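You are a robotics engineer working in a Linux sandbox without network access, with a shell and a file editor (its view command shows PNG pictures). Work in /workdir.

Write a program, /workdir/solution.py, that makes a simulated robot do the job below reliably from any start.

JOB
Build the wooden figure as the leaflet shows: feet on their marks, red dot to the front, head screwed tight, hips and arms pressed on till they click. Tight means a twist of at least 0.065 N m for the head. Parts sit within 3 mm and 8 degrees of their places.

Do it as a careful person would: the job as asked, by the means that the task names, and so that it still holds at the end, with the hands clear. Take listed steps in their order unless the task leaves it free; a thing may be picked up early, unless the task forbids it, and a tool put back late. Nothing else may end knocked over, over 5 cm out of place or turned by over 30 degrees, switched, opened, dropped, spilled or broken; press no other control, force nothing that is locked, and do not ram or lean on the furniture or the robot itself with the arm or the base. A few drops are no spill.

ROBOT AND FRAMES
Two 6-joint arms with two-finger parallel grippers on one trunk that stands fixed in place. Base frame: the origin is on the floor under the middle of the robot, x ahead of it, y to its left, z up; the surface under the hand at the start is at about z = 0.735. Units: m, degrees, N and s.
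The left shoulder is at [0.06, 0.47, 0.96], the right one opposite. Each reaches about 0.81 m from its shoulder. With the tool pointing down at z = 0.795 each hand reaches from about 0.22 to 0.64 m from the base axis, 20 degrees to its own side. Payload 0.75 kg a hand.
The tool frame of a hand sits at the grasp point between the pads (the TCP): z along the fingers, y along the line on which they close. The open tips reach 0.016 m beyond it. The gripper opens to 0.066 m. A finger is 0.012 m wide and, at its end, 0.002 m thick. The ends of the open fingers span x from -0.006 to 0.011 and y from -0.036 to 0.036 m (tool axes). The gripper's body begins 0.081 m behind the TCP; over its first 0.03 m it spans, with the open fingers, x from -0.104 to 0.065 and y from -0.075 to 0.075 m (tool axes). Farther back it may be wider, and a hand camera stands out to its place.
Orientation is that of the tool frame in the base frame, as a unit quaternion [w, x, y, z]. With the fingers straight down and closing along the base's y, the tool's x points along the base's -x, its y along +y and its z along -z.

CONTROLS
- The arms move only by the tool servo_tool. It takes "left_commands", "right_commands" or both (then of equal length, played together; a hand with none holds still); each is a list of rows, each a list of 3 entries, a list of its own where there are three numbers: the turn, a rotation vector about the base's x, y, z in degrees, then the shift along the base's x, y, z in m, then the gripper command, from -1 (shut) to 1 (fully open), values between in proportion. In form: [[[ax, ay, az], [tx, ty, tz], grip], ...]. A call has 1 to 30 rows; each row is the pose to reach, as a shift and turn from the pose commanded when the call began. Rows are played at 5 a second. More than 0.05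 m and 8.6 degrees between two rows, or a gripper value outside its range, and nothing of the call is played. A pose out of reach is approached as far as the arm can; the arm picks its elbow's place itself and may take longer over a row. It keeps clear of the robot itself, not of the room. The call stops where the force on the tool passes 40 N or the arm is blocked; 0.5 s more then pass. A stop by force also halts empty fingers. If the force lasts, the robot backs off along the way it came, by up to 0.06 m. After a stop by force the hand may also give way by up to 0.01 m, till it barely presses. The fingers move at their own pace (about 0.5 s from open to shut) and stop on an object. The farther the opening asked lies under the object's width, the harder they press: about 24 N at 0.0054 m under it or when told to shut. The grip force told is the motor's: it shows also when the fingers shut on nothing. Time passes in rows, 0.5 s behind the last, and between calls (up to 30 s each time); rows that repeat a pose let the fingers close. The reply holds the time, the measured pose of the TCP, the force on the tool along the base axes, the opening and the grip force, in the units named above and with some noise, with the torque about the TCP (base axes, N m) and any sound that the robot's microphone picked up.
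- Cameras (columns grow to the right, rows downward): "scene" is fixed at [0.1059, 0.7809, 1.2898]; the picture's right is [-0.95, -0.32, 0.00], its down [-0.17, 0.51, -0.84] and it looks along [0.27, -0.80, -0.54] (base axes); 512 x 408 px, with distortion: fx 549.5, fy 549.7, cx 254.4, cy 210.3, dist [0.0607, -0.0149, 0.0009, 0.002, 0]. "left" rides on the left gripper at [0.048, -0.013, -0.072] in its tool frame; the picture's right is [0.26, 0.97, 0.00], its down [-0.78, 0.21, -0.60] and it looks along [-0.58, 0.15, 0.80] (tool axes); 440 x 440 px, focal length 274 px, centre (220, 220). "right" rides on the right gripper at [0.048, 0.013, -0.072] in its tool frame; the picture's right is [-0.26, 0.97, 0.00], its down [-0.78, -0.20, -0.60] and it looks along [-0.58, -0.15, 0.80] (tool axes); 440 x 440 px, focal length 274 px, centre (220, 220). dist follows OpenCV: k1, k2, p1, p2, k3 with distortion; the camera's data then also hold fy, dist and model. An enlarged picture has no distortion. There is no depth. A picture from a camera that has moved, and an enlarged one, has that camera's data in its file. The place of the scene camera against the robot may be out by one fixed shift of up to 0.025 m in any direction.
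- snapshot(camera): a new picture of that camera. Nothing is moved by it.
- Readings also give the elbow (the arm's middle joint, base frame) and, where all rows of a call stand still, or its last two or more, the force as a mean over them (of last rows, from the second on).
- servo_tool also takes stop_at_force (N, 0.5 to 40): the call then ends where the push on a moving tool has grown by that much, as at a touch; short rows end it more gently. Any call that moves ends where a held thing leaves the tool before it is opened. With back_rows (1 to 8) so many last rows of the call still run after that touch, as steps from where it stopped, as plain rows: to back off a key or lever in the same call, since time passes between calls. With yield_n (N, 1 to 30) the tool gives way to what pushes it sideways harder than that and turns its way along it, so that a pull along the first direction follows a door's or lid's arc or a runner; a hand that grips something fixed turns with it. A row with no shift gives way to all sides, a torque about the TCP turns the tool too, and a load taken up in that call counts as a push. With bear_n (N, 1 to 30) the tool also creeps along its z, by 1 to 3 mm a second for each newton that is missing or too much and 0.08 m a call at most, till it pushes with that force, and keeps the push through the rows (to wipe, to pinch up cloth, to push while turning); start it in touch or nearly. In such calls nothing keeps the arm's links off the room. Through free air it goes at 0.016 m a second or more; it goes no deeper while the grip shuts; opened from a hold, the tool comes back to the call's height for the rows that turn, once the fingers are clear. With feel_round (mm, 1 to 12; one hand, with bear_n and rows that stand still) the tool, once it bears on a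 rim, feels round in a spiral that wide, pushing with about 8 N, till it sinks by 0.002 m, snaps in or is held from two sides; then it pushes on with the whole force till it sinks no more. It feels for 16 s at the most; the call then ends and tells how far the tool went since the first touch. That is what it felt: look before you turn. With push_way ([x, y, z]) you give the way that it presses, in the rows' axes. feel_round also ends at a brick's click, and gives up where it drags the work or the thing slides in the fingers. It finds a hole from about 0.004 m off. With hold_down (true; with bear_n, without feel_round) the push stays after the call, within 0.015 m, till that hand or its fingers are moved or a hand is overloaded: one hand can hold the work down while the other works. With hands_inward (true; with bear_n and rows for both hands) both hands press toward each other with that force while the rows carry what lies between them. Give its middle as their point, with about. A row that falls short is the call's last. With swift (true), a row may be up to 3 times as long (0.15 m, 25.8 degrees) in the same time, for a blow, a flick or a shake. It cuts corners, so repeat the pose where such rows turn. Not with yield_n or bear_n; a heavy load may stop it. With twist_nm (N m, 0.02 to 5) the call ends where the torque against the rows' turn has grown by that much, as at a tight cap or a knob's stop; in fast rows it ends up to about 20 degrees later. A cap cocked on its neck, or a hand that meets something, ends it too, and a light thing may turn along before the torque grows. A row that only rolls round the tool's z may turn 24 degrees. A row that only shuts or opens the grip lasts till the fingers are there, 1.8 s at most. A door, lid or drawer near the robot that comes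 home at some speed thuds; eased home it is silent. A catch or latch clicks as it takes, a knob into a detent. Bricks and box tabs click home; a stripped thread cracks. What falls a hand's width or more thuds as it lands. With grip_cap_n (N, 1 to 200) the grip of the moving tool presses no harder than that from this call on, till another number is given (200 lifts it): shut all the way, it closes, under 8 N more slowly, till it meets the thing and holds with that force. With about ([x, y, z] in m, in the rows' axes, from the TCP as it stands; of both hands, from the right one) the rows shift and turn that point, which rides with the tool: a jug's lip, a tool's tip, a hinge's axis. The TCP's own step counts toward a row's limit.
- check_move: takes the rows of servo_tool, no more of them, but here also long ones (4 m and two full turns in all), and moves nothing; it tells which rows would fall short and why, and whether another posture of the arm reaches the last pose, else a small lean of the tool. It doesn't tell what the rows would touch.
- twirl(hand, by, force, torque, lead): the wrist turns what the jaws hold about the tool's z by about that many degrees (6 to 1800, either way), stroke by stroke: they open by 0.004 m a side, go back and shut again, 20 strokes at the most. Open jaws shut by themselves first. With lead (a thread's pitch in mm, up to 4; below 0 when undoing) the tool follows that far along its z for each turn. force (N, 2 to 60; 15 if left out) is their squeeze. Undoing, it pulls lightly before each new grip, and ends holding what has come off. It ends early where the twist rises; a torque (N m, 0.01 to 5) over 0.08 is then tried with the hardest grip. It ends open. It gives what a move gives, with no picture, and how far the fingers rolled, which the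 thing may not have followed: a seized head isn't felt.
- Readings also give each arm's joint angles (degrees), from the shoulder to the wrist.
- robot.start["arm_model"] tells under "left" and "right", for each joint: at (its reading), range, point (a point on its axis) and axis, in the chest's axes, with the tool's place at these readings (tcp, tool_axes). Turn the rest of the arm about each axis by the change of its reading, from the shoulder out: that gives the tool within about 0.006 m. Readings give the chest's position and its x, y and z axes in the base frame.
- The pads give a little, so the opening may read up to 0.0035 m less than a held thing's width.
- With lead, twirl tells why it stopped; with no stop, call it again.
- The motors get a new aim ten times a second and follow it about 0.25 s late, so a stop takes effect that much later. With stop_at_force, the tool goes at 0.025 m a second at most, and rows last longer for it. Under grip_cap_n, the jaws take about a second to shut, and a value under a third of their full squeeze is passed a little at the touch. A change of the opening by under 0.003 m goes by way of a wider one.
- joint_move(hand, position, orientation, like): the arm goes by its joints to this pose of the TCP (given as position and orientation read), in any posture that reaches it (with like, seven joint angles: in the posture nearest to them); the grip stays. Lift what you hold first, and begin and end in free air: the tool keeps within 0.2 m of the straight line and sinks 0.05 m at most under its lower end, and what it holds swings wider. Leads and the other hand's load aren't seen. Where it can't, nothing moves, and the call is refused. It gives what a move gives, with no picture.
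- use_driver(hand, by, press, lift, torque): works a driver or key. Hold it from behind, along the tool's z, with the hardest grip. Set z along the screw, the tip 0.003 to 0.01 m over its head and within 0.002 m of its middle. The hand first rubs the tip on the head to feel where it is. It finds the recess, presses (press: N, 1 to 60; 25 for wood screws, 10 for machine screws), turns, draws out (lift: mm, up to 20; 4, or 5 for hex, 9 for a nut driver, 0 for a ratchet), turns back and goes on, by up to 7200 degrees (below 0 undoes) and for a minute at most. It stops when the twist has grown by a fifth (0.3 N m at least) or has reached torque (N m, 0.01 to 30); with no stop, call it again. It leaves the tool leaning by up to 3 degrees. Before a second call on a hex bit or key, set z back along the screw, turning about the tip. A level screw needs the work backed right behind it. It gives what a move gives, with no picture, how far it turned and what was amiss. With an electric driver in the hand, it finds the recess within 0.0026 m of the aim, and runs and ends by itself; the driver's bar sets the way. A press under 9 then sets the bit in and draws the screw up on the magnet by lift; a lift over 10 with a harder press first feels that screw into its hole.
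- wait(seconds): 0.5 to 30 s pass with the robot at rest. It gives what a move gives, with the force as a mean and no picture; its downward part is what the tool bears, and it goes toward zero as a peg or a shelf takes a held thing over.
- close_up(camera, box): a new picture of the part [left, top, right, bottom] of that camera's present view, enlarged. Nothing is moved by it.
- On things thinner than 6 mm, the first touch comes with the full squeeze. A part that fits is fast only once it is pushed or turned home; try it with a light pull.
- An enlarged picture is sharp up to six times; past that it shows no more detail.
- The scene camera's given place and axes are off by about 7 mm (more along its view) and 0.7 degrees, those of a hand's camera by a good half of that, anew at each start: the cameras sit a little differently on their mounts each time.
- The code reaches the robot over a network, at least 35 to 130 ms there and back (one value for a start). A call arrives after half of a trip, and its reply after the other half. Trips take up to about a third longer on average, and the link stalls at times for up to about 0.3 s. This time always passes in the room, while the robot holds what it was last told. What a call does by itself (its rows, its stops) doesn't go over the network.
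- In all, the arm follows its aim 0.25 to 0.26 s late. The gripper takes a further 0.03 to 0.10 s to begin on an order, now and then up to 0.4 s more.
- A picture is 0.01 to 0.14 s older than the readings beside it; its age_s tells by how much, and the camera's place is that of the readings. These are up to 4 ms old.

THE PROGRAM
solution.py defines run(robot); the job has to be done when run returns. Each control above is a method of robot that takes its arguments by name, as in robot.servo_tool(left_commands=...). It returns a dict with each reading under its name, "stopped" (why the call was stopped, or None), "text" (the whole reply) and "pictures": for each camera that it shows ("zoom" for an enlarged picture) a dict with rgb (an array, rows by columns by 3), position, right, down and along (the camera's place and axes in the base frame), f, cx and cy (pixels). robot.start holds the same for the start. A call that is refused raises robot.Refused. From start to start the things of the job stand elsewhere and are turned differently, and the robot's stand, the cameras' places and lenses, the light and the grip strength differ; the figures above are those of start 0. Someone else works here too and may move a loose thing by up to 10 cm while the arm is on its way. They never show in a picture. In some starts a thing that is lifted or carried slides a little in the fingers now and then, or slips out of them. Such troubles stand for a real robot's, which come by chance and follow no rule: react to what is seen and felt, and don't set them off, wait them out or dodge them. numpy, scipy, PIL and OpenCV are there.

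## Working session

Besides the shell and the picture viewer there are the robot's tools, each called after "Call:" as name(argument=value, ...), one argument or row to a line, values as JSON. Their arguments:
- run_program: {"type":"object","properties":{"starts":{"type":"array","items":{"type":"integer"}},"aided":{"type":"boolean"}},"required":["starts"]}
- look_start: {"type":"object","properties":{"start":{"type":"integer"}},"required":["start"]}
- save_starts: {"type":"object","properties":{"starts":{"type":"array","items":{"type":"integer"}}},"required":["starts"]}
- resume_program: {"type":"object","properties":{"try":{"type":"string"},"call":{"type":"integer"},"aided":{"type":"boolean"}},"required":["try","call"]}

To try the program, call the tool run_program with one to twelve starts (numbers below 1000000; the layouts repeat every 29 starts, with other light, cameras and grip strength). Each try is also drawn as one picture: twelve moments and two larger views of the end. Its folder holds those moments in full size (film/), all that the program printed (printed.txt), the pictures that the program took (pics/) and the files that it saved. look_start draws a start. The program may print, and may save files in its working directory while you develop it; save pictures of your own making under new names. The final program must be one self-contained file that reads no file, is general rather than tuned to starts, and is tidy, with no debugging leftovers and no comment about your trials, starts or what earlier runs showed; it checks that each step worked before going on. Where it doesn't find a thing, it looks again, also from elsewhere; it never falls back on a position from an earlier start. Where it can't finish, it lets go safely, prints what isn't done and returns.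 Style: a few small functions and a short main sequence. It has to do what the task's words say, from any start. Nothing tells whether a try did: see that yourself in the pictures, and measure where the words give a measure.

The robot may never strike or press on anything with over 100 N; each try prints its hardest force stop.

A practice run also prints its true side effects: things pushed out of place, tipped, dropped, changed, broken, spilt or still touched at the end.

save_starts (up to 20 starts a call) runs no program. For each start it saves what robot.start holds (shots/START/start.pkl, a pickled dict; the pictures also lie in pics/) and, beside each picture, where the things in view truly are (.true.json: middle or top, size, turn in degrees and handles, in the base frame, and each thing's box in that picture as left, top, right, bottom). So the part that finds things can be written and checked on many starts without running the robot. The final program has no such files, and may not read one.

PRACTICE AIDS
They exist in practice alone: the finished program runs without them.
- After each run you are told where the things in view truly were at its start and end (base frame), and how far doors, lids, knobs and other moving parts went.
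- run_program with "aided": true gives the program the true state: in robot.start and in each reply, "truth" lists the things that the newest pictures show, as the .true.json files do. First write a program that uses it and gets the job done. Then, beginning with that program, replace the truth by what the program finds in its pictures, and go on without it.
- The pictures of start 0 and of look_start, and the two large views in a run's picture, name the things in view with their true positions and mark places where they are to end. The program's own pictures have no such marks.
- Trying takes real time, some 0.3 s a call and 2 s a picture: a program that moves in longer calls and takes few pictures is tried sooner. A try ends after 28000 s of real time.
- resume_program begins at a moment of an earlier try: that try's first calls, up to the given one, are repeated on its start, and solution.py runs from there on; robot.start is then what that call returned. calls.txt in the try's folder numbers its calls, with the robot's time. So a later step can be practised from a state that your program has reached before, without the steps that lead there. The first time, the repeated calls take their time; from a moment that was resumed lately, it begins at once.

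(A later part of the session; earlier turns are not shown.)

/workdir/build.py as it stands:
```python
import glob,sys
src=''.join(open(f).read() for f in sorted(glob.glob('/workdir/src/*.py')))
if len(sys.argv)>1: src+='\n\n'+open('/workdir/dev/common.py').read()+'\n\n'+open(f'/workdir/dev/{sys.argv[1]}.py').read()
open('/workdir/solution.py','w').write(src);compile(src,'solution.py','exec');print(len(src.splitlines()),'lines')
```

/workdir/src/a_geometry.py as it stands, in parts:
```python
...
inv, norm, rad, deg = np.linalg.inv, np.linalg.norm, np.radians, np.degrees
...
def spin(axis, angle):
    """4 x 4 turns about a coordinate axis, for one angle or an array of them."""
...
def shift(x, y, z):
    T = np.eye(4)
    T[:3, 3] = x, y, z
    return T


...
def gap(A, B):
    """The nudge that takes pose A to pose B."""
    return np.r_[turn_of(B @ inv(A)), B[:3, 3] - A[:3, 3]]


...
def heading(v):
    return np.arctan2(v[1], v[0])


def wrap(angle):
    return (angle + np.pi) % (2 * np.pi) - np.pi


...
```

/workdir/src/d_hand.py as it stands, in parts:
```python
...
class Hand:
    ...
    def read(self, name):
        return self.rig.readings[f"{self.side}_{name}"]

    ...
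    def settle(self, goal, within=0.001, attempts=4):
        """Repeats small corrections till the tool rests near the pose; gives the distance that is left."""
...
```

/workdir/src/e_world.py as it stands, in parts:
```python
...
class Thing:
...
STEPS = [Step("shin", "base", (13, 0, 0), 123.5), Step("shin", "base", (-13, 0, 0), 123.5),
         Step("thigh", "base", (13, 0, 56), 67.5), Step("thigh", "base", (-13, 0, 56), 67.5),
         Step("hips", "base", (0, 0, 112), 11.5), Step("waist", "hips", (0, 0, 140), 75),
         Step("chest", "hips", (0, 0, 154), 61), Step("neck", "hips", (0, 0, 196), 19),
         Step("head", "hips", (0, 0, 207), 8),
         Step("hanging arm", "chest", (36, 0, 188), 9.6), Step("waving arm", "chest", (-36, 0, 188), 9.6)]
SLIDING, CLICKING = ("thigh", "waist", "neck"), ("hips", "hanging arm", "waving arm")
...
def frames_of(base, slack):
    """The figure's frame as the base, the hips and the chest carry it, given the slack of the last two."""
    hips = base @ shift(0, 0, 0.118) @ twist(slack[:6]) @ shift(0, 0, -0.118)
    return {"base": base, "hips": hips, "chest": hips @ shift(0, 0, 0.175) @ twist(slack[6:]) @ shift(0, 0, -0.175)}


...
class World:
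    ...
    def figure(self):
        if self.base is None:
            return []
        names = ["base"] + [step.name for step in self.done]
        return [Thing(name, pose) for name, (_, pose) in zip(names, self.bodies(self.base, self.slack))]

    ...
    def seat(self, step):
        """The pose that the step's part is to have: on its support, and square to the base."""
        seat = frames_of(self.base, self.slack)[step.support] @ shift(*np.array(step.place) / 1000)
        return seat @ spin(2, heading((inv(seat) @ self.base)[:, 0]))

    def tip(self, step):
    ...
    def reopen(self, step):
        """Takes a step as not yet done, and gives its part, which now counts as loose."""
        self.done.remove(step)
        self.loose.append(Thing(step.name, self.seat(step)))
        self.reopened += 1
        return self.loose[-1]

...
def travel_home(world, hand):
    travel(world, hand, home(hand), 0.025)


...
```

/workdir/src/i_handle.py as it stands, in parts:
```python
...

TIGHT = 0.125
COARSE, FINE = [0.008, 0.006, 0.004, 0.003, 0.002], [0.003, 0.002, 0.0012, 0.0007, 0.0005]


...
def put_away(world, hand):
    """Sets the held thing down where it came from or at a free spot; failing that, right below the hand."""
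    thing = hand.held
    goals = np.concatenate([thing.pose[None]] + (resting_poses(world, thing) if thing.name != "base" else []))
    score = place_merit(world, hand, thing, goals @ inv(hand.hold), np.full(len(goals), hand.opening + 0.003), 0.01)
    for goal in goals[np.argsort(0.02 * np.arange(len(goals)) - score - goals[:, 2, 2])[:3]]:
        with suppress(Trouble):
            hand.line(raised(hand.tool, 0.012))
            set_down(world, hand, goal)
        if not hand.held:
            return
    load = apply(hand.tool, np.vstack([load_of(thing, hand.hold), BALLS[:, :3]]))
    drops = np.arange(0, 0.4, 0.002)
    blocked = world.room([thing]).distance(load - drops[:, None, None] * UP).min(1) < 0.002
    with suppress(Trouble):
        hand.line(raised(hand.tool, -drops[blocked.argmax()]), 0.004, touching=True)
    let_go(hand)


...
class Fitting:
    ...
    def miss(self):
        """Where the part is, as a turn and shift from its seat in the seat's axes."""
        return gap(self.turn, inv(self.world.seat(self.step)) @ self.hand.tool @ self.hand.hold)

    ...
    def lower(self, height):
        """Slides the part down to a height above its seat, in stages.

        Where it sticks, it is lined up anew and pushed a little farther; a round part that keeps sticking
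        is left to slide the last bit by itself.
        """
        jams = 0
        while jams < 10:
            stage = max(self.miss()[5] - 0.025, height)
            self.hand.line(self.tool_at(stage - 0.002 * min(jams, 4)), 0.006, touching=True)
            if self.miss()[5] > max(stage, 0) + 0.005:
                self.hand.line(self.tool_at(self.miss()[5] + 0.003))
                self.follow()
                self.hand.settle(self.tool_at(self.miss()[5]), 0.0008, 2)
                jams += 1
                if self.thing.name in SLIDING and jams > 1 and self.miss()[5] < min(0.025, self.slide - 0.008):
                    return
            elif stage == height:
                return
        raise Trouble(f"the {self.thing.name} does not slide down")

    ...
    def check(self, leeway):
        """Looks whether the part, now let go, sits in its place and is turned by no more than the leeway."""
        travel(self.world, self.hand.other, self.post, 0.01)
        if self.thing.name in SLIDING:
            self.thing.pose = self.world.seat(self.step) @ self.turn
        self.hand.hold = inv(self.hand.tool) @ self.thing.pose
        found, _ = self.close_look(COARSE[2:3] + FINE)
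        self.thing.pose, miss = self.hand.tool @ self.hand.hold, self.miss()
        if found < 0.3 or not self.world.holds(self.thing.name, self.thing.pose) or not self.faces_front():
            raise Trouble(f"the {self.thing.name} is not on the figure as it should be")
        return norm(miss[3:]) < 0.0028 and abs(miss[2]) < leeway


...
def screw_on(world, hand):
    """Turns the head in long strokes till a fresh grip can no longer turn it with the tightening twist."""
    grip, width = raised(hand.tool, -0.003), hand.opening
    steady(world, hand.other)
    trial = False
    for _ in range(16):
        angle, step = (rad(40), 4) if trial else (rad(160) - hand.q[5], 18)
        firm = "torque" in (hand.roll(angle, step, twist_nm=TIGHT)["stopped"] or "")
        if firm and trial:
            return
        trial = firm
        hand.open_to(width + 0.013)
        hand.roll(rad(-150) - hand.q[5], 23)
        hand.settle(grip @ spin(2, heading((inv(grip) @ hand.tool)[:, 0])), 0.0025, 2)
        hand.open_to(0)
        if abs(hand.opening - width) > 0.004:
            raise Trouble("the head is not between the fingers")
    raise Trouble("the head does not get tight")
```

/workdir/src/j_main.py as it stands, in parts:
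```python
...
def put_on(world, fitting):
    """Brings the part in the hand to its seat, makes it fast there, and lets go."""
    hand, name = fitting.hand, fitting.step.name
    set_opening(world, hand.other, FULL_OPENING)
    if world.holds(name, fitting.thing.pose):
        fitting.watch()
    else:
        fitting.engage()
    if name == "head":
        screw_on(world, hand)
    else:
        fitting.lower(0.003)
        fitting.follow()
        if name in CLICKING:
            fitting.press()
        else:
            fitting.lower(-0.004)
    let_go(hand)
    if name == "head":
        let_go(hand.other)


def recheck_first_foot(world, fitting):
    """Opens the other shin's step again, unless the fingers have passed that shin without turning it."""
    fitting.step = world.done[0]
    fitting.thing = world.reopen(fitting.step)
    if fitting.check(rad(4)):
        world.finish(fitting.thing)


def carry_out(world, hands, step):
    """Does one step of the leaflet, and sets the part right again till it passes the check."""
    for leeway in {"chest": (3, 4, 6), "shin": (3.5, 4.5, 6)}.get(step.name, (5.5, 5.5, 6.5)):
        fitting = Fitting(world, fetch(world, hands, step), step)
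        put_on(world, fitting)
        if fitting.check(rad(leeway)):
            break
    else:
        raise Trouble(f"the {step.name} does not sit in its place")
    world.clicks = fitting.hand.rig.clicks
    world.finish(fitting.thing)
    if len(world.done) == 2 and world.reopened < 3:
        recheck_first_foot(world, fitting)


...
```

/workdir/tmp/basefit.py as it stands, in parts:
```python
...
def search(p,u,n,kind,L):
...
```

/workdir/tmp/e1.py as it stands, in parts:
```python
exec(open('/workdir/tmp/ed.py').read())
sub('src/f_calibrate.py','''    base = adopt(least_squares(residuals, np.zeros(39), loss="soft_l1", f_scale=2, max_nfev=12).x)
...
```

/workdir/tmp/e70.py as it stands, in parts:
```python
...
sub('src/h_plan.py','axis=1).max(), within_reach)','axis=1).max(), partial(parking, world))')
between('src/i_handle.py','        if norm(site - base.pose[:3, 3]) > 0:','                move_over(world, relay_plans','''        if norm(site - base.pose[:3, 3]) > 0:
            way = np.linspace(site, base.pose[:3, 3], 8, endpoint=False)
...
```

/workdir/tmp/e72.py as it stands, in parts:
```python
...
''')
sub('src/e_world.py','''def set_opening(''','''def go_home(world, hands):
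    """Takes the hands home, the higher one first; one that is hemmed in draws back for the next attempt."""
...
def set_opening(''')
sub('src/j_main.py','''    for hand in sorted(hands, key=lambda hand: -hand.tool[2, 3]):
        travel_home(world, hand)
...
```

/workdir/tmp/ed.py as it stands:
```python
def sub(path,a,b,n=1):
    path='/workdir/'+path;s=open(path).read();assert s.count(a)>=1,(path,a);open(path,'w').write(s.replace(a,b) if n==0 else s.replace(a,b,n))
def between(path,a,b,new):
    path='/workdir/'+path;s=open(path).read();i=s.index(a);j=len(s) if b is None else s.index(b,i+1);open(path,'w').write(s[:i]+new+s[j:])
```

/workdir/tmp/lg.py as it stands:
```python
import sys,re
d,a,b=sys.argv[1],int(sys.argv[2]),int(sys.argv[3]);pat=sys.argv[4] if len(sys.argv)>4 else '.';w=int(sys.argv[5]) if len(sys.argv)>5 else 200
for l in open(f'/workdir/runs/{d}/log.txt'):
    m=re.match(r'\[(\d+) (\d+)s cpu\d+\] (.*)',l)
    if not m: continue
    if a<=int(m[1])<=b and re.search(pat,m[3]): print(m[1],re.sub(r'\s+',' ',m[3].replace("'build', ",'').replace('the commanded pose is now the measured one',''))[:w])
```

```bash
cd /workdir && for d in runs/02[5-9]_* runs/03[24]_*; do [ -f $d/log.txt ] || continue; echo -n "$(basename $d): "; grep "check O\|^.*END" $d/log.txt | python3 -c "
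import sys,re
o=[]
for l in sys.stdin:
    m=re.search(r'check (OK|OFF) (chest|neck|head|hanging|waving)',l);c=re.search(r'che\(\S+ y(\S+)',l);h=re.search(r'hip\(\S+ y(\S+)',l)
    if m and c: o.append(f'{m[2][:4]}{\"\" if m[1]==\"OK\" else \"!\"} {c[1]}')
    elif 'END' in l and c: o.append('END '+c[1]+' '+' '.join(re.findall(r'(?:han|wav|shi)\([^)]*\)',l)))
print(', '.join(o))"; done; grep -h "grasp .*hold err" runs/03[24]_*/log.txt | sed -E 's/.*grasp //' | python3 -c "
import sys,re
for l in sys.stdin:
    v=[float(x) for x in re.search(r'\[(.*)\]',l)[1].split()]
    if max(abs(x) for x in v[3:])>2.2: print(l.strip())"
```

```text
025_start15: ches 0, neck 0, head -2, hang -2, wavi -2, END -2 shi(-13,9,28 y0 t0) shi(13,10,28 y0 t0) han(48,-2,144 y0 t0) wav(-71,0,210 y2 t0)
025_start21: 
025_start22: ches 1, neck 0, head 1, hang 1, wavi 0, END 0 shi(13,9,28 y1 t0) shi(-13,9,28 y-2 t0) han(48,0,144 y-1 t0) wav(-71,0,210 y0 t0)
025_start23: 
025_start24: ches 1, neck 1, head 2, hang 2, wavi 2, END 2 shi(12,10,28 y1 t0) shi(-14,9,28 y2 t0) han(47,2,144 y4 t0) wav(-72,-1,210 y0 t0)
025_start26: ches 1, neck 1, head 1, hang 1, wavi 1, END 1 shi(-13,9,28 y1 t0) shi(13,8,28 y0 t0) han(47,1,144 y0 t0) wav(-71,-1,210 y0 t0)
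025_start27: ches 0, neck -6, head -2, hang -2, wavi -2, END -2 shi(13,8,28 y1 t0) shi(-13,10,28 y-2 t0) han(48,-0,144 y2 t0) wav(-71,1,210 y2 t0)
025_start28: ches 0, neck 2, head 2, hang 2, wavi 1, END 1 shi(13,9,28 y2 t0) shi(-13,9,28 y-2 t0) han(48,1,144 y2 t0) wav(-70,-1,210 y1 t0)
026_start23: 
027_start33: ches 0, neck 0, head 0, hang 0, wavi -1, END -1 shi(-12,8,28 y-1 t0) shi(13,9,28 y-2 t0) han(48,-2,144 y1 t0) wav(-71,-1,210 y1 t0)
027_start35: ches 1, neck -4, head -3, hang -4, wavi -4, END -4 shi(13,10,28 y1 t0) shi(-13,9,28 y-1 t0) han(47,-1,144 y3 t0) wav(-71,3,210 y0 t0)
027_start40: ches 0, neck -1, head -1, hang -1, wavi -1, END -1 shi(-13,9,28 y1 t0) shi(14,9,28 y-4 t0) han(47,-1,144 y-2 t0) wav(-71,2,210 y-2 t0)
027_start42: 
027_start46: ches 1, neck 2, head 2, hang 2, wavi 2, END 2 shi(-12,9,28 y-2 t0) shi(13,9,28 y1 t0) han(48,1,144 y2 t0) wav(-71,-1,210 y-1 t0)
027_start48: ches 0, neck 1, head 2, hang 2, wavi 2, END 2 shi(-12,9,28 y-4 t0) shi(13,9,28 y-2 t0) han(48,2,144 y3 t0) wav(-71,-2,210 y2 t0)
027_start50: ches 1, neck 1, head 1, hang 1, wavi 1, END 1 shi(13,9,28 y-1 t0) shi(-13,8,28 y2 t0) han(47,1,144 y2 t0) wav(-72,-1,210 y0 t0)
027_start52: ches 0, neck 0, head 2, hang 2, wavi 2, END 2 shi(13,9,28 y1 t0) shi(-14,10,28 y2 t0) han(47,2,144 y2 t0) wav(-71,-1,210 y1 t0)
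028_start42: 
032_start129: ches 1, neck -6, head -4, hang -4, wavi -4, END -4 shi(12,10,28 y2 t0) shi(-13,9,28 y-1 t0) han(47,-2,144 y0 t0) wav(-72,3,210 y1 t0)
032_start39: ches -1, neck 0, head -2, hang -2, wavi -1, END -1 shi(12,10,28 y2 t0) shi(-14,8,28 y2 t0) han(47,-1,144 y-1 t0) wav(-71,1,210 y1 t0)
032_start44: ches -1, neck -1, END -2 shi(14,9,28 y-3 t0) shi(-13,10,28 y5 t0)
032_start45: ches 1, neck 1, head 1, hang 1, wavi 2, END 2 shi(-13,9,28 y-1 t0) shi(13,9,28 y1 t0) han(48,0,144 y-2 t0) wav(-71,-2,210 y0 t0)
032_start53: ches 1, neck 1, head 1, hang 1, wavi 1, END 1 shi(-13,9,28 y-1 t0) shi(12,9,28 y3 t0) han(48,1,144 y2 t0) wav(-71,-2,210 y2 t0)
032_start56: ches -1, neck 2, head 2, hang 2, wavi 2, END 2 shi(12,9,28 y2 t0) shi(-13,9,28 y3 t0) han(47,1,144 y-1 t0) wav(-71,-1,210 y0 t0)
032_start60: ches -2, neck -1, head -1, hang -1, wavi -1, END -1 shi(12,9,28 y2 t0) shi(-14,8,28 y3 t0) han(47,-1,144 y2 t0) wav(-71,0,210 y-2 t0)
032_start64: ches 0, neck -6, head -3, hang -3, wavi -4, END -4 shi(13,9,28 y-1 t0) shi(-14,9,28 y1 t0) han(47,-3,144 y0 t0) wav(-71,2,210 y0 t0)
034_start36: ches 1, neck 1, head 1, hang 0, wavi 0, END 0 shi(-12,9,28 y-1 t0) shi(12,9,28 y1 t0) han(48,0,144 y-1 t0) wav(-71,-1,210 y1 t0)
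034_start37: ches 1, neck 1, head 1, hang 1, wavi 2, END 2 shi(13,8,28 y0 t0) shi(-13,9,28 y0 t0) han(48,2,144 y3 t0) wav(-71,-3,210 y3 t0)
034_start38: ches 0, neck -2, head -1, hang -1, wavi -1, END -1 shi(13,9,28 y0 t0) shi(-12,8,28 y2 t0) han(48,-1,144 y0 t0) wav(-71,-1,210 y1 t0)
034_start43: ches 0, neck 0, head 0, hang 0, wavi 0, END 0 shi(-13,10,28 y1 t0) shi(12,9,28 y3 t0) han(48,-0,144 y1 t0) wav(-71,-0,210 y-1 t0)
034_start49: ches 2, neck 1, head 2, hang 2, wavi 2, END 2 shi(13,9,28 y2 t0) shi(-13,10,28 y0 t0) han(48,2,144 y4 t0) wav(-71,-1,210 y1 t0)
034_start51: ches 0, neck 0, head 1, hang 1, wavi 1, END 1 shi(11,8,28 y4 t0) shi(-14,9,28 y-1 t0) han(47,1,144 y0 t0) wav(-71,-1,210 y1 t0)
034_start57: ches 0, neck 0, head 0, hang 0, wavi 0, END 0 shi(13,10,28 y0 t0) shi(-12,8,28 y-3 t0) han(48,0,144 y2 t0) wav(-71,-1,210 y0 t0)
034_start73: ches 0, neck -10, head -8, hang -8, wavi -8, END -8 shi(13,9,28 y-3 t0) shi(-14,9,28 y3 t0) han(48,-5,144 y-1 t0) wav(-70,4,210 y0 t0)
base width 3.4/3.6 hold err [-0.17 -0.24 -0.1  -2.44  0.   -0.41] skew 0
thigh width 20.4/21.3 hold err [-0.43 -0.46 -0.17 -4.62  0.    2.07] skew 0
waist width 21.8/24.0 hold err [-0.27  0.39 -0.17  4.27  0.   -0.8 ] skew 0
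neck width 12.5/14.0 hold err [-0.1   0.32  0.15  3.3   0.    1.4 ] skew 0
head width 22.1/25.7 hold err [ 0.09 -0.05 -0.02 -0.95  0.   -3.44] skew 0
thigh width 20.0/21.3 hold err [ 0.36 -0.23  0.3  -2.35  0.   -1.05] skew 0
thigh width 18.9/21.3 hold err [ 0.19 -0.13  0.04 -2.96  0.   -1.41] skew 0
head width 22.8/25.7 hold err [ 0.43 -0.11 -0.02 -1.16  0.   -4.59] skew 0
head width 23.9/25.7 hold err [-0.03  0.29 -0.26  1.23  0.   -2.23] skew 0
head width 23.7/25.7 hold err [-0.02  0.38 -0.4   2.31  0.   -0.05] skew 0
thigh width 18.8/21.3 hold err [-0.11 -0.38  0.24 -2.39  0.   -1.19] skew 0
head width 24.0/25.7 hold err [-0.09  0.16  0.07  1.28  0.    2.63] skew 0
base width 29.6/29.6 hold err [-0.02 -0.51 -0.05 -2.31  0.   -0.61] skew 0
base width 29.6/29.6 hold err [ 0.06 -0.4  -0.09 -3.31  0.   -1.57] skew 0
head width 23.9/25.7 hold err [ 0.23 -0.03  0.03 -1.02  0.   -2.3 ] skew 0
hanging arm width 9.4/11.8 hold err [0.64 0.53 0.11 2.28 0.   0.72] skew 0
shin width 15.2/17.1 hold err [-0.05 -0.3  -0.26 -2.92  0.   -2.49] skew 0
neck width 12.9/14.0 hold err [ 0.23 -0.01  0.68  6.03  0.   -3.77] skew 0
```

```bash
cd /workdir && sed -n 1,40p tmp/mv.sh; bash tmp/mv.sh 034_start73 857 907; ls runs/034_start73/dbg | awk -F_ '$1>=857 && $1<=907'
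```

```text
#!/bin/bash
awk -v a=$2 -v b=$3 '$1>=a&&$1<=b{printf "%s %s rows%s st%s %s q[%s %s %s %s %s %s] F[%s %s %s] M[%s %s %s] p[%s %s %s]\n",$1,$2,$3,$4,$5,$6,$7,$8,$9,$10,$11,$12,$13,$14,$15,$16,$17,$18,$19,$20}' /workdir/runs/$1/moves.txt
858 right rows4 st0 - q[42.39 23.03 90.37 -8.19 63.93 -55.08] F[2.9 2.5 -2.3] M[0.16 -0.08 -0.03] p[0.4151 -0.1804 0.8959]
859 right rows10 st0 - q[33.66 49.42 72.35 21.03 70.39 -113.14] F[-6.8 -5.1 2.1] M[-0.02 -0.1 0.03] p[0.4272 -0.1444 0.7674]
861 right rows3 st0 - q[34.72 50.82 72.59 21.6 68.48 -113.56] F[1.1 0.0 2.9] M[-0.08 0.12 0.14] p[0.421 -0.1366 0.7537]
863 right rows4 st0 - q[35.43 52.21 73.07 22.69 66.45 -114.02] F[2.1 0.4 2.3] M[-0.14 0.17 0.11] p[0.4151 -0.1307 0.7396]
864 right rows2 st0 - q[35.41 52.37 73.14 22.91 66.22 -114.12] F[-2.4 -3.0 6.5] M[-0.1 0.16 0.08] p[0.4148 -0.1305 0.738]
865 right rows2 st0 - q[35.48 52.46 72.9 22.64 66.42 -113.85] F[-7.3 -6.8 6.5] M[0.13 -0.2 -0.16] p[0.415 -0.1304 0.738]
866 right rows2 st0 - q[35.48 52.43 72.98 22.66 66.35 -113.77] F[0.9 -1.2 3.8] M[0.14 -0.01 -0.06] p[0.4149 -0.1305 0.7379]
867 right rows2 st0 - q[35.49 52.46 72.93 22.65 66.39 -113.86] F[3.0 -0.7 0.9] M[0.02 -0.02 -0.06] p[0.4149 -0.1304 0.7379]
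868 right rows4 st0 - q[36.47 52.41 72.98 22.68 66.16 -113.93] F[2.8 1.9 0.0] M[-0.08 0.2 0.03] p[0.4096 -0.124 0.738]
869 right rows5 st0 neck q[36.51 49.58 73.11 21.78 68.91 -112.18] F[6.4 5.6 -5.0] M[0.1 -0.17 -0.11] p[0.4099 -0.125 0.7628]
871 right rows22 st0 neck q[63.05 54.41 19.5 -9.22 78.75 -0.33] F[3.0 7.2 -0.4] M[-0.13 0.01 -0.04] p[0.3861 0.1022 0.9944]
872 right rows2 st0 neck q[62.77 55.22 18.54 -9.17 79.59 -0.73] F[4.5 8.2 0.5] M[0.1 -0.03 0.06] p[0.3885 0.1001 0.9901]
873 right rows2 st0 neck q[62.8 55.13 18.07 -9.36 80.26 -0.81] F[3.0 6.5 -2.2] M[0.15 -0.09 0.04] p[0.3882 0.0987 0.9932]
874 right rows2 st0 neck q[62.91 54.76 18.43 -9.3 80.08 -0.59] F[3.3 6.1 -1.8] M[-0.2 0.02 -0.03] p[0.3869 0.0992 0.9954]
875 left rows14 st0 - q[-31.62 -2.74 122.44 -59.56 37.8 85.08] F[0.5 -0.2 3.6] M[0.08 0.1 -0.18] p[0.3555 0.1641 0.9818]
882 right rows3 st0 neck q[62.78 43.99 38.43 -8.53 65.77 -0.63] F[-7.0 -12.0 -3.4] M[0.16 -0.13 0.02] p[0.383 0.0988 1.0064]
883 right rows3 st0 neck q[62.66 47.0 36.62 -7.64 67.57 -1.22] F[-6.8 -12.8 -2.7] M[0.07 -0.13 -0.02] p[0.3823 0.0998 0.981]
886 right rows2 st0 neck q[62.6 48.23 34.56 -8.29 68.79 -1.33] F[-6.9 -13.7 -3.6] M[0.21 -0.08 0.04] p[0.3856 0.0999 0.9794]
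887 right rows2 st0 neck q[62.9 48.17 34.41 -8.66 69.08 -1.13] F[0.2 -0.2 -1.9] M[0.23 0.0 0.04] p[0.3835 0.1005 0.9809]
888 right rows5 st0 neck q[62.89 47.39 36.48 -8.52 66.97 -1.02] F[5.2 11.7 8.0] M[-0.22 0.13 -0.05] p[0.3834 0.1019 0.9789]
891 right rows2 st0 neck q[62.89 47.91 34.87 -8.51 68.34 -0.88] F[-6.1 -11.1 -3.3] M[0.23 -0.06 0.05] p[0.3835 0.1017 0.9818]
894 right rows2 st0 neck q[63.25 48.22 33.35 -9.97 71.21 -0.09] F[-4.3 -9.9 -2.4] M[0.2 -0.03 0.06] p[0.3823 0.0966 0.9847]
895 right rows2 st0 neck q[63.27 48.24 33.29 -9.74 71.57 -0.75] F[-5.8 -10.2 -1.6] M[0.03 -0.09 0.0] p[0.381 0.0962 0.9842]
896 right rows2 st0 neck q[63.04 48.3 33.4 -9.35 71.47 -0.83] F[-5.8 -11.8 -2.6] M[0.12 -0.12 -0.05] p[0.3822 0.0956 0.9828]
897 right rows5 st0 neck q[63.03 47.89 35.16 -9.45 70.17 -0.87] F[5.0 8.6 3.0] M[-0.21 0.11 -0.02] p[0.3823 0.0952 0.9776]
900 right rows4 st0 neck q[63.01 47.44 38.09 -9.45 68.05 -0.76] F[4.7 9.5 2.3] M[-0.15 0.17 -0.02] p[0.3816 0.0945 0.9661]
903 right rows3 st0 neck q[63.13 47.9 38.16 -9.76 67.83 -0.63] F[0.3 -0.3 5.6] M[-0.14 0.11 -0.03] p[0.3815 0.0952 0.961]
904 right rows4 st0 - q[63.09 48.08 38.16 -9.92 67.73 -0.78] F[-3.7 -7.3 2.8] M[0.08 -0.08 0.01] p[0.3825 0.095 0.9591]
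905 right rows5 st0 - q[63.07 41.96 42.24 -9.57 70.17 -1.02] F[7.8 14.4 1.6] M[0.16 -0.16 0.05] p[0.3729 0.077 0.9962]
0860_085_find.jpg
0862_086_find.jpg
0877_087_neck.jpg
0879_088_marks.jpg
0881_089_neck.jpg
0885_090_neck.jpg
0890_091_neck.jpg
0893_092_neck.jpg
0899_093_neck.jpg
0902_094_neck.jpg
0907_095_neck.jpg
```

```bash
cd /workdir && python3 tmp/lg.py 034_start36 0 330 'grasp|TROUBLE|check|probe|best_of|measure|refind|lower' 230 | head -70
```

```text
162 best_of base left score 3.47 at [0.42 0.07 0.81] lean 30->30 goal [0.38 0.08 0.76]
168 refind base 0.95 [-0.02 0.15 0.09 -0.26 0.13 -0.15]
171 refind base 0.92 [-0.07 0.14 0. -0.11 -0.05 0.05]
177 grasp base width 29.6/29.6 hold err [ 0.05 -0.2 0.2 -0.63 0. -0.99] skew 0
187 refind base 0.9 [ 0.01 0.16 -0. 0.2 -0.26 -0.07]
187 best_of none of 0
187 best_of shin left score 4.61 at [0.45 0.27 0.78] lean 20->20 goal [0.38 0.09 0.76]
190 refind shin 0.81 [-0.04 -0.15 2.63 -0.07 0.42 0.14]
192 refind shin 0.72 [ 0.02 -0.09 0.79 0.11 0.06 0.11]
198 grasp shin width 16.3/17.1 hold err [ 0.15 -0.14 -0.13 -0.94 0. 0.03] skew 0
205 measure [0.41 0.82] miss [ -1.64 2.03 0.19 -3.39 0.62 140.06] hips [0. 0. 0.] chest [0. 0. 0.]
207 measure [0.56 0.79] miss [ -1.57 5.6 -1.07 -5.49 0.72 139.94] hips [0. 0. 0.] chest [0. 0. 0.]
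207 TROUBLE the shin is not in the fingers as it should be ['carry_out', 'put_on', 'engage', 'watch'] TRUE base[0.374, 0.079] y-90.0 shi(15,9,168 y-32 t6)
213 TROUBLE the left hand did not get to its place ['clear_hands', 'empty_hands', 'put_away', 'set_down', 'travel'] TRUE base[0.374, 0.079] y-90.0 
219 TROUBLE the left hand did not get to its place ['clear_hands', 'empty_hands', 'put_away', 'set_down', 'travel'] TRUE base[0.374, 0.079] y-90.0 
225 TROUBLE the left hand did not get to its place ['clear_hands', 'empty_hands', 'put_away', 'set_down', 'travel'] TRUE base[0.374, 0.079] y-90.0 
228 TROUBLE there is no free path for the left hand ['clear_hands', 'go_home', 'travel_home', 'travel', 'travel'] TRUE base[0.374, 0.079] y-90.0 
301 best_of none of 0
301 best_of shin left score 4.50 at [0.52 0.19 0.76] lean 10->10 goal [0.38 0.09 0.76]
307 refind shin 0.71 [ 0.04 0.04 -0.87 -0.37 -0.33 0.01]
310 refind shin 0.65 [ 0.11 -0.03 0.79 0.07 0.13 -0.02]
316 grasp shin width 15.2/17.1 hold err [ 0.04 0.19 0.06 0.51 0. -1.08] skew 0
326 measure [0.68 0.89] miss [ -0.29 -0.67 -5.35 0.35 1.57 134.16] hips [0. 0. 0.] chest [0. 0. 0.]
328 measure [0.66 0.89] miss [ 0.1 0.15 -7. -0.2 1.5 132.84] hips [0. 0. 0.] chest [0. 0. 0.]
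```

```bash
cd /workdir && python3 tmp/lg.py 034_start73 251 430 '.' 200 | head -60; grep -n TROUBLE runs/034_start43/log.txt | cut -c1-250;  for d in runs/02[5-9]_* runs/03[24]_*; do [ -f $d/log.txt ] && grep -B1 "check OK neck" $d/log.txt | python3 -c "
import sys,re
s=sys.stdin.read()
m=re.search(r'hips \[(.*?)\] chest \[(.*?)\]',s);c=re.search(r'che\(\S+ y(\S+)',s)
if m and c: print(round(float(m[1].split()[2])+float(m[2].split()[2]),1),c[1],end=' | ')"; done
```

```text
251 measure [0.58 0.89] miss [-0.43 0.31 -2.4 0.53 -0.16 0.3 ] hips [0. 0. 0.] chest [0. 0. 0.]
251 toe_turn 0
251 check OK shin miss [-0.43 0.31 -2.4 0.53 -0.16 0.3 ] TRUE base[0.378, 0.102] y-87.0 shi(15,9,28 y-3 t0)
251 CHECKPOINT step1 251
251 best_of shin left score 4.16 at [0.61 0.22 0.76] lean 30->30 goal [0.38 0.1 0.76]
256 refind shin 0.86 [-0.03 -0.13 1.95 0.83 -1.37 0.03]
259 refind shin 0.88 [-0.06 -0.04 -0.09 0.05 0.1 -0.13]
265 grasp shin width 16.2/17.1 hold err [ 0.21 -0.13 0.02 -0.81 0. -1.24] skew 0
267 find_base right [-0.85 0.31 -0.62 -1.29 -3.91 1.81]
274 measure [0.84 0.77] miss [ -0.74 1.28 0.1 0.02 -0.53 141.67] hips [0. 0. 0.] chest [0. 0. 0.]
276 measure [0.77 0.8 ] miss [ -0.33 0.92 -0.94 0.43 -0.73 142.02] hips [0. 0. 0.] chest [0. 0. 0.]
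276 toe_turn 0
280 measure [0.79 0.72] miss [ 0.03 -0.29 0.27 0.23 0.98 129.49] hips [0. 0. 0.] chest [0. 0. 0.]
284 measure [0.81 0.77] miss [ -0.05 0.39 0.4 0.56 -0.01 115.2 ] hips [0. 0. 0.] chest [0. 0. 0.]
284 probe 0 True sight 124
284 engage miss [ -0.05 0.39 0.4 0.56 -0.01 115.2 ]
289 lower 0.003 miss [-0.09 0.49 -0.12 -1.17 0.01 5.4 ]
291 measure [0.64 0.62] miss [-0.44 -0.1 0.47 -0.5 -0.72 5.91] hips [0. 0. 0.] chest [0. 0. 0.]
295 measure [0.61 0.68] miss [-0.05 0.98 -0.26 0.51 -0.13 5.42] hips [0. 0. 0.] chest [0. 0. 0.]
301 measure [0.62 0.65] miss [-0.08 -0.02 -0.16 0.55 -0.15 6.14] hips [0. 0. 0.] chest [0. 0. 0.]
305 measure [0.6 0.67] miss [ 0.01 0.86 -0.63 0.47 0.21 6.14] hips [0. 0. 0.] chest [0. 0. 0.]
311 measure [0.58 0.68] miss [-1.24 -1.08 -4.03 0.78 -0.25 9.33] hips [0. 0. 0.] chest [0. 0. 0.]
317 measure [0.5 0.64] miss [-0.08 -0.07 -2.55 1.14 0.14 4.66] hips [0. 0. 0.] chest [0. 0. 0.]
323 measure [0.54 0.7 ] miss [-0.28 -1.32 -6.48 1.29 0. 7.82] hips [0. 0. 0.] chest [0. 0. 0.]
329 measure [0.68 0.78] miss [-0.53 0.26 -4.73 0.45 -0.03 11.26] hips [0. 0. 0.] chest [0. 0. 0.]
335 measure [0.73 0.72] miss [ 0.11 0.1 -2.29 0.27 0.16 10.11] hips [0. 0. 0.] chest [0. 0. 0.]
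341 measure [0.74 0.73] miss [-0.16 0.32 1.03 -0.22 -0.53 9.71] hips [0. 0. 0.] chest [0. 0. 0.]
347 measure [0.77 0.74] miss [-0.17 0.06 -0.26 0.44 0.19 6.82] hips [0. 0. 0.] chest [0. 0. 0.]
347 TROUBLE the shin does not slide down ['carry_out', 'put_on', 'lower'] TRUE base[0.381, 0.091] y-89.0 shi(14,9,28 y-3 t0) shi(-12,8,34 y0 t0)
347 CHECKPOINT clear 347
353 find_base left [ 0.24 -0.12 -0.09 0.19 0.65 -0.65]
356 find_base left [-0.08 0.02 0.02 -0.81 -0.26 0.06]
359 find_base left [ 0.09 0.16 -0.12 -0.63 0.04 -0.58]
362 find_base left [-0.59 -0.47 0.02 -0.46 -0.43 -0.02]
365 find_base left [ 0.49 -0.17 0.31 0.15 0.23 0.44]
373 find_base right NOT FOUND
374 toe_turn 0
374 CHECKPOINT survey 374
398 adopt spots 1 missing [] odd []
398 CHECKPOINT step1 398
398 best_of shin left score 4.47 at [0.38 0.09 0.78] lean 10->10 goal [0.38 0.09 0.76]
403 refind shin 0.78 [ 0.02 -0.14 -0.3 0.41 -0.32 -0.01]
406 refind shin 0.65 [ 0.01 0.01 -0.26 0.18 0.3 -0.02]
412 grasp shin width 15.4/17.1 hold err [ 0.2 -0.05 0.21 -0.82 0. 0.87] skew 0
416 measure [0.62 0.79] miss [ 0.09 1.7 0.21 -0.93 0.07 0.36] hips [0. 0. 0.] chest [0. 0. 0.]
418 measure [0.56 0.72] miss [ 0.03 1.5 0.82 -0.93 0.44 0.14] hips [0. 0. 0.] chest [0. 0. 0.]
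418 toe_turn 0
419 lower 0.003 miss [-0.01 0.51 -0.01 -0.58 -0.12 1.57]
421 measure [0.6 0.72] miss [-0.14 0.51 -0.35 -0.75 -0.51 2.35] hips [0. 0. 0.] chest [0. 0. 0.]
422 lower -0.004 miss [-0.25 0.27 -0.44 -1.02 -0.91 0.13]
426 measure [0.72 0.75] miss [-0.45 -0.12 -0.52 -0.38 -0.44 -0.2 ] hips [0. 0. 0.] chest [0. 0. 0.]
426 toe_turn 0
426 check OK shin miss [-0.45 -0.12 -0.52 -0.38 -0.44 -0.2 ] TRUE base[0.381, 0.091] y-89.0 shi(14,9,28 y-3 t0) shi(-14,8,28 y3 t0)
428 measure [0.65 0.76] miss [-0.51 -0.9 -3.59 0.87 0.16 -0.01] hips [0. 0. 0.] chest [0. 0. 0.]
428 toe_turn 0
428 check OK shin miss [-0.51 -0.9 -3.59 0.87 0.16 -0.01] TRUE base[0.381, 0.091] y-89.0 shi(14,9,28 y-3 t0) shi(-14,8,28 y3 t0)
428 CHECKPOINT step2 428
428 best_of thigh left score 4.59 at [0.55 0.11 0.78] lean 20->20 goal [0.38 0.11 0.81]
44:[203 270s cpu62] TROUBLE the base has been moved ['build', 'carry_out', 'put_on', 'engage', 'confirm_base'] TRUE base[0.422, 0.036] y-90.0 
0.6 0 | -0.1 0 | 1.1 1 | -0.9 1 | -5.8 -6 | 1.2 2 | -0.0 0 | -4.0 -4 | -0.4 -1 | 1.1 2 | 1.4 1 | 0.3 1 | 0.1 0 | -5.4 -6 | -0.3 0 | -1.0 -1 | 0.1 1 | 0.9 1 | 3.0 2 | -0.3 -1 | -5.1 -6 | 0.7 1 | 0.3 1 | -2.5 -2 | 0.6 0 | 0.6 1 | 1.1 0 | -0.1 0 | -10.2 -10 | 
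```

```bash
cd /workdir && bash tmp/mv.sh 034_start36 198 236; ls runs/034_start36/dbg | awk -F_ '$1>=198 && $1<=236'; python3 tmp/lg.py 034_start36 205 301 '.' 200 | head -30
```

```text
198 left rows4 st0 - q[-20.3 24.52 112.87 -24.07 28.33 52.1] F[7.6 -2.2 0.6] M[-0.01 0.19 -0.05] p[0.4565 0.2821 0.7995]
199 left rows5 st0 shin q[-20.34 20.66 112.33 -21.08 32.51 48.74] F[0.1 -0.8 -4.3] M[-0.07 -0.18 0.07] p[0.4553 0.2823 0.8271]
201 left rows15 st0 shin q[-43.37 19.28 87.69 -18.51 62.0 56.26] F[-4.8 4.7 0.2] M[0.16 0.08 -0.03] p[0.3727 0.0976 0.9487]
202 right rows25 st0 - q[68.02 20.5 103.84 -64.19 18.99 78.69] F[-1.9 -5.1 2.6] M[0.06 0.07 0.04] p[0.3195 0.0167 0.921]
203 right rows3 st0 - q[71.63 27.17 100.18 -74.1 20.28 91.36] F[-2.4 -5.2 2.2] M[0.06 0.12 0.1] p[0.3015 0.046 0.889]
208 left rows3 st0 shin q[-43.33 18.95 86.13 -17.96 63.9 55.69] F[-0.2 -0.3 -4.3] M[-0.07 -0.14 0.02] p[0.374 0.0978 0.9588]
209 left rows9 st0 shin q[-54.95 38.28 75.06 -17.11 61.18 66.94] F[-2.5 10.7 6.6] M[-0.13 0.39 -0.12] p[0.3223 0.0064 0.8481]
210 left rows6 st0 shin q[-54.95 38.33 75.02 -17.11 61.18 66.95] F[-2.0 10.5 5.7] M[-0.16 0.31 -0.12] p[0.3224 0.0063 0.8479]
211 left rows6 st0 shin q[-54.94 38.37 74.95 -17.11 61.2 66.95] F[-1.9 10.8 5.4] M[-0.18 0.31 -0.11] p[0.3226 0.0062 0.8478]
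212 left rows6 st0 shin q[-54.93 38.39 74.94 -17.11 61.2 66.97] F[-1.6 9.2 5.3] M[-0.18 0.34 -0.15] p[0.3227 0.0062 0.8477]
213 left rows6 st0 shin q[-54.93 38.43 74.89 -17.11 61.2 66.97] F[-1.1 9.2 5.3] M[-0.22 0.35 -0.08] p[0.3228 0.0061 0.8476]
214 left rows3 st0 shin q[-54.9 38.43 74.94 -17.14 61.03 66.87] F[-2.4 11.3 4.1] M[-0.41 0.18 -0.03] p[0.3232 0.0059 0.8474]
215 left rows5 st0 shin q[-54.89 38.45 74.92 -17.14 61.03 66.88] F[-0.4 9.1 4.0] M[-0.27 0.3 -0.08] p[0.3233 0.0059 0.8473]
216 left rows6 st0 shin q[-54.89 38.48 74.87 -17.14 61.05 66.88] F[-1.4 7.5 4.9] M[-0.28 0.28 -0.1] p[0.3234 0.0058 0.8473]
217 left rows6 st0 shin q[-54.88 38.49 74.85 -17.14 61.06 66.88] F[-0.5 7.7 3.9] M[-0.3 0.28 -0.08] p[0.3235 0.0058 0.8473]
218 left rows6 st0 shin q[-54.88 38.5 74.86 -17.14 61.05 66.89] F[0.2 8.0 3.6] M[-0.31 0.27 -0.11] p[0.3235 0.0058 0.8472]
219 left rows6 st0 shin q[-54.87 38.51 74.84 -17.14 61.06 66.89] F[0.6 7.1 3.3] M[-0.3 0.24 -0.11] p[0.3236 0.0058 0.8472]
220 left rows3 st0 shin q[-54.87 38.51 74.84 -17.14 61.06 66.89] F[0.7 6.4 3.5] M[-0.3 0.26 -0.07] p[0.3236 0.0058 0.8472]
221 left rows12 st0 shin q[-54.85 39.54 73.53 -17.57 64.57 76.39] F[-1.3 6.8 7.6] M[-0.2 0.22 0.12] p[0.3174 0.0099 0.8441]
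222 left rows6 st0 shin q[-54.82 39.72 73.25 -17.63 64.97 76.73] F[-1.0 8.2 8.6] M[-0.36 0.34 0.15] p[0.3172 0.01 0.8439]
223 left rows6 st0 shin q[-54.82 39.73 73.26 -17.63 64.96 76.74] F[-1.2 7.4 7.6] M[-0.35 0.31 0.13] p[0.3172 0.01 0.8438]
224 left rows6 st0 shin q[-54.82 39.74 73.27 -17.64 64.93 76.75] F[-0.4 6.2 6.8] M[-0.36 0.26 0.15] p[0.3172 0.01 0.8436]
225 left rows6 st0 shin q[-54.85 39.78 73.18 -17.61 64.98 76.74] F[-1.1 6.8 6.6] M[-0.32 0.31 0.1] p[0.3171 0.0097 0.8437]
226 left rows15 st0 shin q[-54.87 39.8 73.19 -17.62 64.95 76.73] F[-0.2 7.6 10.1] M[-0.42 0.38 0.11] p[0.317 0.0096 0.8435]
227 left rows4 st0 - q[-54.83 39.91 73.08 -17.71 65.1 76.79] F[-1.2 8.1 8.4] M[-0.38 0.33 0.09] p[0.317 0.0097 0.8431]
228 left rows6 st0 - q[-54.84 39.93 73.05 -17.68 65.23 76.85] F[-1.6 6.6 6.1] M[-0.3 0.26 0.15] p[0.3167 0.0099 0.843]
229 right rows8 st0 - q[73.64 25.87 103.8 -67.41 21.82 85.07] F[7.1 29.1 -24.0] M[0.05 -0.02 0.14] p[0.2778 0.0287 0.8722]
230 left rows22 st0 - q[-28.09 -20.69 108.7 -0.15 97.44 54.18] F[4.8 -2.2 2.2] M[-0.03 0.02 -0.02] p[0.2631 0.361 1.0733]
231 right rows25 st0 - q[28.74 -20.76 106.61 -3.87 95.04 -47.1] F[4.4 2.0 2.6] M[0.04 -0.19 -0.03] p[0.2816 -0.3638 1.0841]
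233 left rows4 st0 - q[-27.99 -20.8 108.88 -0.12 97.49 54.12] F[4.0 -2.0 2.0] M[0.01 0.12 0.01] p[0.2625 0.3619 1.0729]
234 left rows20 st0 - q[-80.41 43.12 56.03 23.87 94.69 -96.15] F[-1.8 11.7 -0.3] M[0.01 0.08 -0.01] p[0.2227 -0.0092 0.9135]
0205_006_shin.jpg
0207_007_shin.jpg
205 measure [0.41 0.82] miss [ -1.64 2.03 0.19 -3.39 0.62 140.06] hips [0. 0. 0.] chest [0. 0. 0.]
207 measure [0.56 0.79] miss [ -1.57 5.6 -1.07 -5.49 0.72 139.94] hips [0. 0. 0.] chest [0. 0. 0.]
207 toe_turn -30
207 TROUBLE the shin is not in the fingers as it should be ['carry_out', 'put_on', 'engage', 'watch'] TRUE base[0.374, 0.079] y-90.0 shi(15,9,168 y-32 t6)
207 CHECKPOINT clear 207
209  servo_tool {} None left hand out of reach, approached as far as the arm can: row 7 (row 7: the arm would meet the other arm; short by 0.018 m and 2.0 degrees)
210  servo_tool {} None left hand out of reach, approached as far as the arm can: row 1 (row 1: the arm would meet the other arm; short by 0.011 m and 1.0 degrees)
211  servo_tool {} None left hand out of reach, approached as far as the arm can: row 1 (row 1: the arm would meet the other arm; short by 0.012 m and 1.0 degrees)
212  servo_tool {} None left hand out of reach, approached as far as the arm can: row 1 (row 1: the arm would meet the other arm; short by 0.012 m and 1.0 degrees)
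213  servo_tool {} None left hand out of reach, approached as far as the arm can: row 1 (row 1: the arm would meet the other arm; short by 0.012 m and 1.0 degrees)
213 TROUBLE the left hand did not get to its place ['clear_hands', 'empty_hands', 'put_away', 'set_down', 'travel'] TRUE base[0.374, 0.079] y-90.0 
214  servo_tool {} None left hand out of reach, approached as far as the arm can: row 1 (row 1: the arm would meet the other arm; short by 0.017 m and 1.0 degrees)
215  servo_tool {} None left hand out of reach, approached as far as the arm can: row 1 (row 1: the arm would meet the other arm; short by 0.028 m and 7.0 degrees)
216  servo_tool {} None left hand out of reach, approached as far as the arm can: row 1 (row 1: the arm would meet the other arm; short by 0.011 m and 5.0 degrees)
217  servo_tool {} None left hand out of reach, approached as far as the arm can: row 1 (row 1: the arm would meet the other arm; short by 0.011 m and 5.0 degrees)
218  servo_tool {} None left hand out of reach, approached as far as the arm can: row 1 (row 1: the arm would meet the other arm; short by 0.011 m and 5.0 degrees)
219  servo_tool {} None left hand out of reach, approached as far as the arm can: row 1 (row 1: the arm would meet the other arm; short by 0.011 m and 5.0 degrees)
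219 TROUBLE the left hand did not get to its place ['clear_hands', 'empty_hands', 'put_away', 'set_down', 'travel'] TRUE base[0.374, 0.079] y-90.0 
220  servo_tool {} None left hand out of reach, approached as far as the arm can: row 1 (row 1: the arm would meet the other arm; short by 0.023 m and 2.0 degrees)
221  servo_tool {} None left hand out of reach, approached as far as the arm can: row 4 (row 4: the arm would meet the other arm; short by 0.003 m and 4.0 degrees)
222  servo_tool {} None left hand out of reach, approached as far as the arm can: row 1 (row 1: the arm would meet the other arm; short by 0.012 m and 5.0 degrees)
223  servo_tool {} None left hand out of reach, approached as far as the arm can: row 1 (row 1: the arm would meet the other arm; short by 0.012 m and 5.0 degrees)
224  servo_tool {} None left hand out of reach, approached as far as the arm can: row 1 (row 1: the arm would meet the other arm; short by 0.012 m and 5.0 degrees)
225  servo_tool {} None left hand out of reach, approached as far as the arm can: row 1 (row 1: the arm would meet the other arm; short by 0.011 m and 5.0 degrees)
225 TROUBLE the left hand did not get to its place ['clear_hands', 'empty_hands', 'put_away', 'set_down', 'travel'] TRUE base[0.374, 0.079] y-90.0 
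226  servo_tool {} None left hand out of reach, approached as far as the arm can: row 1 (row 1: the arm would meet the other arm; short by 0.005 m and 0.0 degrees)
228  servo_tool {} None left hand out of reach, approached as far as the arm can: row 1 (row 1: the arm would meet the other arm; short by 0.032 m and 0.0 degrees)
228 TROUBLE there is no free path for the left hand ['clear_hands', 'go_home', 'travel_home', 'travel', 'travel'] TRUE base[0.374, 0.079] y-90.0 
229 CHECKPOINT clear 229
232 find_base left [ 0.28 0.16 -0.31 -0.31 0.21 0.34]
```

```bash
cd /workdir && grep -n "heading((inv" src/*.py; grep -n "SLIDING" src/*.py; cat > tmp/e2.py <<'EOF'
exec(open('/workdir/tmp/ed.py').read())
sub('src/a_geometry.py','''def wrap(angle):''','''def turned_like(T, other):
    """T turned about its own z axis, so that it faces as the other pose does."""
    return T @ spin(2, heading((inv(T) @ other)[:, 0]))


def wrap(angle):''')
sub('src/e_world.py','''        seat = frames_of(self.base, self.slack)[step.support] @ shift(*np.array(step.place) / 1000)
        return seat @ spin(2, heading((inv(seat) @ self.base)[:, 0]))
''','''        support = frames_of(self.base, self.slack)[step.support]
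        return turned_like(support @ shift(*np.array(step.place) / 1000), self.base)
''')
sub('src/e_world.py','''        self.done.remove(step)
        self.loose.append(Thing(step.name, self.seat(step)))
''','''        self.loose.append(self.figure[1 + self.done.index(step)])
        self.done.remove(step)
''')
sub('src/i_handle.py','''TIGHT = 0.125
''','''TIGHT = 0.125
FREE_FALL = {"shin": 0.009, "thigh": 0.025, "waist": 0.025, "chest": 0.009, "neck": 0.011}
''')
sub('src/i_handle.py','''        Where it sticks, it is lined up anew and pushed a little farther; a round part that keeps sticking
        is left to slide the last bit by itself.
''','''        Where it sticks, it is lined up anew and pushed a little farther; a loose-fitting part that keeps sticking
        is left to slide the last bit by itself.
''')
sub('src/i_handle.py','''                if self.thing.name in SLIDING and jams > 1 and self.miss()[5] < min(0.025, self.slide - 0.008):
''','''                if jams > 1 and self.miss()[5] < FREE_FALL.get(self.thing.name, -np.inf):
''')
sub('src/i_handle.py','''        if self.thing.name in SLIDING:
            self.thing.pose = self.world.seat(self.step) @ self.turn
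''','''        if self.thing.name in FREE_FALL:
            self.thing.pose = turned_like(self.world.seat(self.step), self.thing.pose)
''')
sub('src/i_handle.py','''hand.settle(grip @ spin(2, heading((inv(grip) @ hand.tool)[:, 0])), 0.0025, 2)''','''hand.settle(turned_like(grip, hand.tool), 0.0025, 2)''')
sub('src/i_handle.py','''    thing = hand.held
    goals = np.concatenate(''','''    with suppress(Trouble):
        travel_home(world, hand.other)
    thing = hand.held
    goals = np.concatenate(''')
sub('src/j_main.py','''            fitting.lower(-0.004)
''','''            fitting.lower(0.0 if name == "neck" else -0.004)
''')
sub('src/j_main.py','''def carry_out(world, hands, step):''','''def recheck_chest(world):
    """Opens the chest's step again if the work above it has turned it; once the head is tight, it is too late."""
    chest = frames_of(world.base, world.slack)["chest"]
    if abs(gap(world.base, chest)[2]) > rad(3.5):
        world.reopen(next(step for step in STEPS if step.name == "chest"))


def carry_out(world, hands, step):''')
sub('src/j_main.py','''        recheck_first_foot(world, fitting)

''','''        recheck_first_foot(world, fitting)
    elif step.name == "neck":
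        recheck_chest(world)

''')
EOF
python3 tmp/e2.py; cat > dev/t1.py <<'EOF'
_restore=restore
def restore(robot,path):
    r=_restore(robot,path)
    if 'step8' in path: recheck_chest(r[1])
    return r
EOF
python3 build.py t1; ls runs/034_start73/ck_* runs/034_start36/ck_* runs/032_start64/ck_*step8* runs/032_start129/ck_*step8*
```

```text
src/e_world.py:142:        return seat @ spin(2, heading((inv(seat) @ self.base)[:, 0]))
src/i_handle.py:206:            self.turn = spin(2, heading((inv(world.seat(self.step)) @ hand.tool @ hand.hold)[:, 0]))
src/i_handle.py:375:        hand.settle(grip @ spin(2, heading((inv(grip) @ hand.tool)[:, 0])), 0.0025, 2)
src/e_world.py:91:SLIDING, CLICKING = ("thigh", "waist", "neck"), ("hips", "hanging arm", "waving arm")
src/e_world.py:92:ROUND = (*SLIDING, "head")
src/g_xidentify.py:253:        if step.name in SLIDING and norm(gap(world.seat(step), thing.pose)[3:]) < 0.003:
src/i_handle.py:309:                if self.thing.name in SLIDING and jams > 1 and self.miss()[5] < min(0.025, self.slide - 0.008):
src/i_handle.py:328:        if self.thing.name in SLIDING:
2500 lines
runs/032_start129/ck_0586_step8.pkl
runs/032_start64/ck_0809_step8.pkl
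runs/034_start36/ck_0045_survey.pkl
runs/034_start36/ck_0162_shift.pkl
runs/034_start36/ck_0187_step0.pkl
runs/034_start36/ck_0207_clear.pkl
runs/034_start36/ck_0229_clear.pkl
runs/034_start36/ck_0249_survey.pkl
runs/034_start36/ck_0301_shift.pkl
runs/034_start36/ck_0301_step0.pkl
runs/034_start36/ck_0348_step1.pkl
runs/034_start36/ck_0418_step2.pkl
runs/034_start36/ck_0462_step3.pkl
runs/034_start36/ck_0504_step4.pkl
runs/034_start36/ck_0548_step5.pkl
runs/034_start36/ck_0592_step6.pkl
runs/034_start36/ck_0637_step7.pkl
runs/034_start36/ck_0677_step8.pkl
runs/034_start36/ck_0797_step9.pkl
runs/034_start36/ck_0849_step10.pkl
runs/034_start36/ck_0898_clear.pkl
runs/034_start73/ck_0046_survey.pkl
runs/034_start73/ck_0161_shift.pkl
runs/034_start73/ck_0207_step0.pkl
runs/034_start73/ck_0251_step1.pkl
runs/034_start73/ck_0347_clear.pkl
runs/034_start73/ck_0374_survey.pkl
runs/034_start73/ck_0398_step1.pkl
runs/034_start73/ck_0428_step2.pkl
runs/034_start73/ck_0473_step3.pkl
runs/034_start73/ck_0515_step4.pkl
runs/034_start73/ck_0559_clear.pkl
runs/034_start73/ck_0559_step5.pkl
runs/034_start73/ck_0582_survey.pkl
runs/034_start73/ck_0653_step5.pkl
runs/034_start73/ck_0719_step6.pkl
runs/034_start73/ck_0767_step7.pkl
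runs/034_start73/ck_0775_clear.pkl
runs/034_start73/ck_0797_survey.pkl
runs/034_start73/ck_0857_step7.pkl
runs/034_start73/ck_0907_step8.pkl
runs/034_start73/ck_1023_step9.pkl
runs/034_start73/ck_1070_step10.pkl
runs/034_start73/ck_1121_clear.pkl
```

```bash
cd /workdir && cat >> dev/t1.py <<'EOF'
_insp=inspect
def inspect(world,hands):
    if not world.done: raise Cap
    return _insp(world,hands)
EOF
python3 build.py t1
```

```text
2504 lines
```

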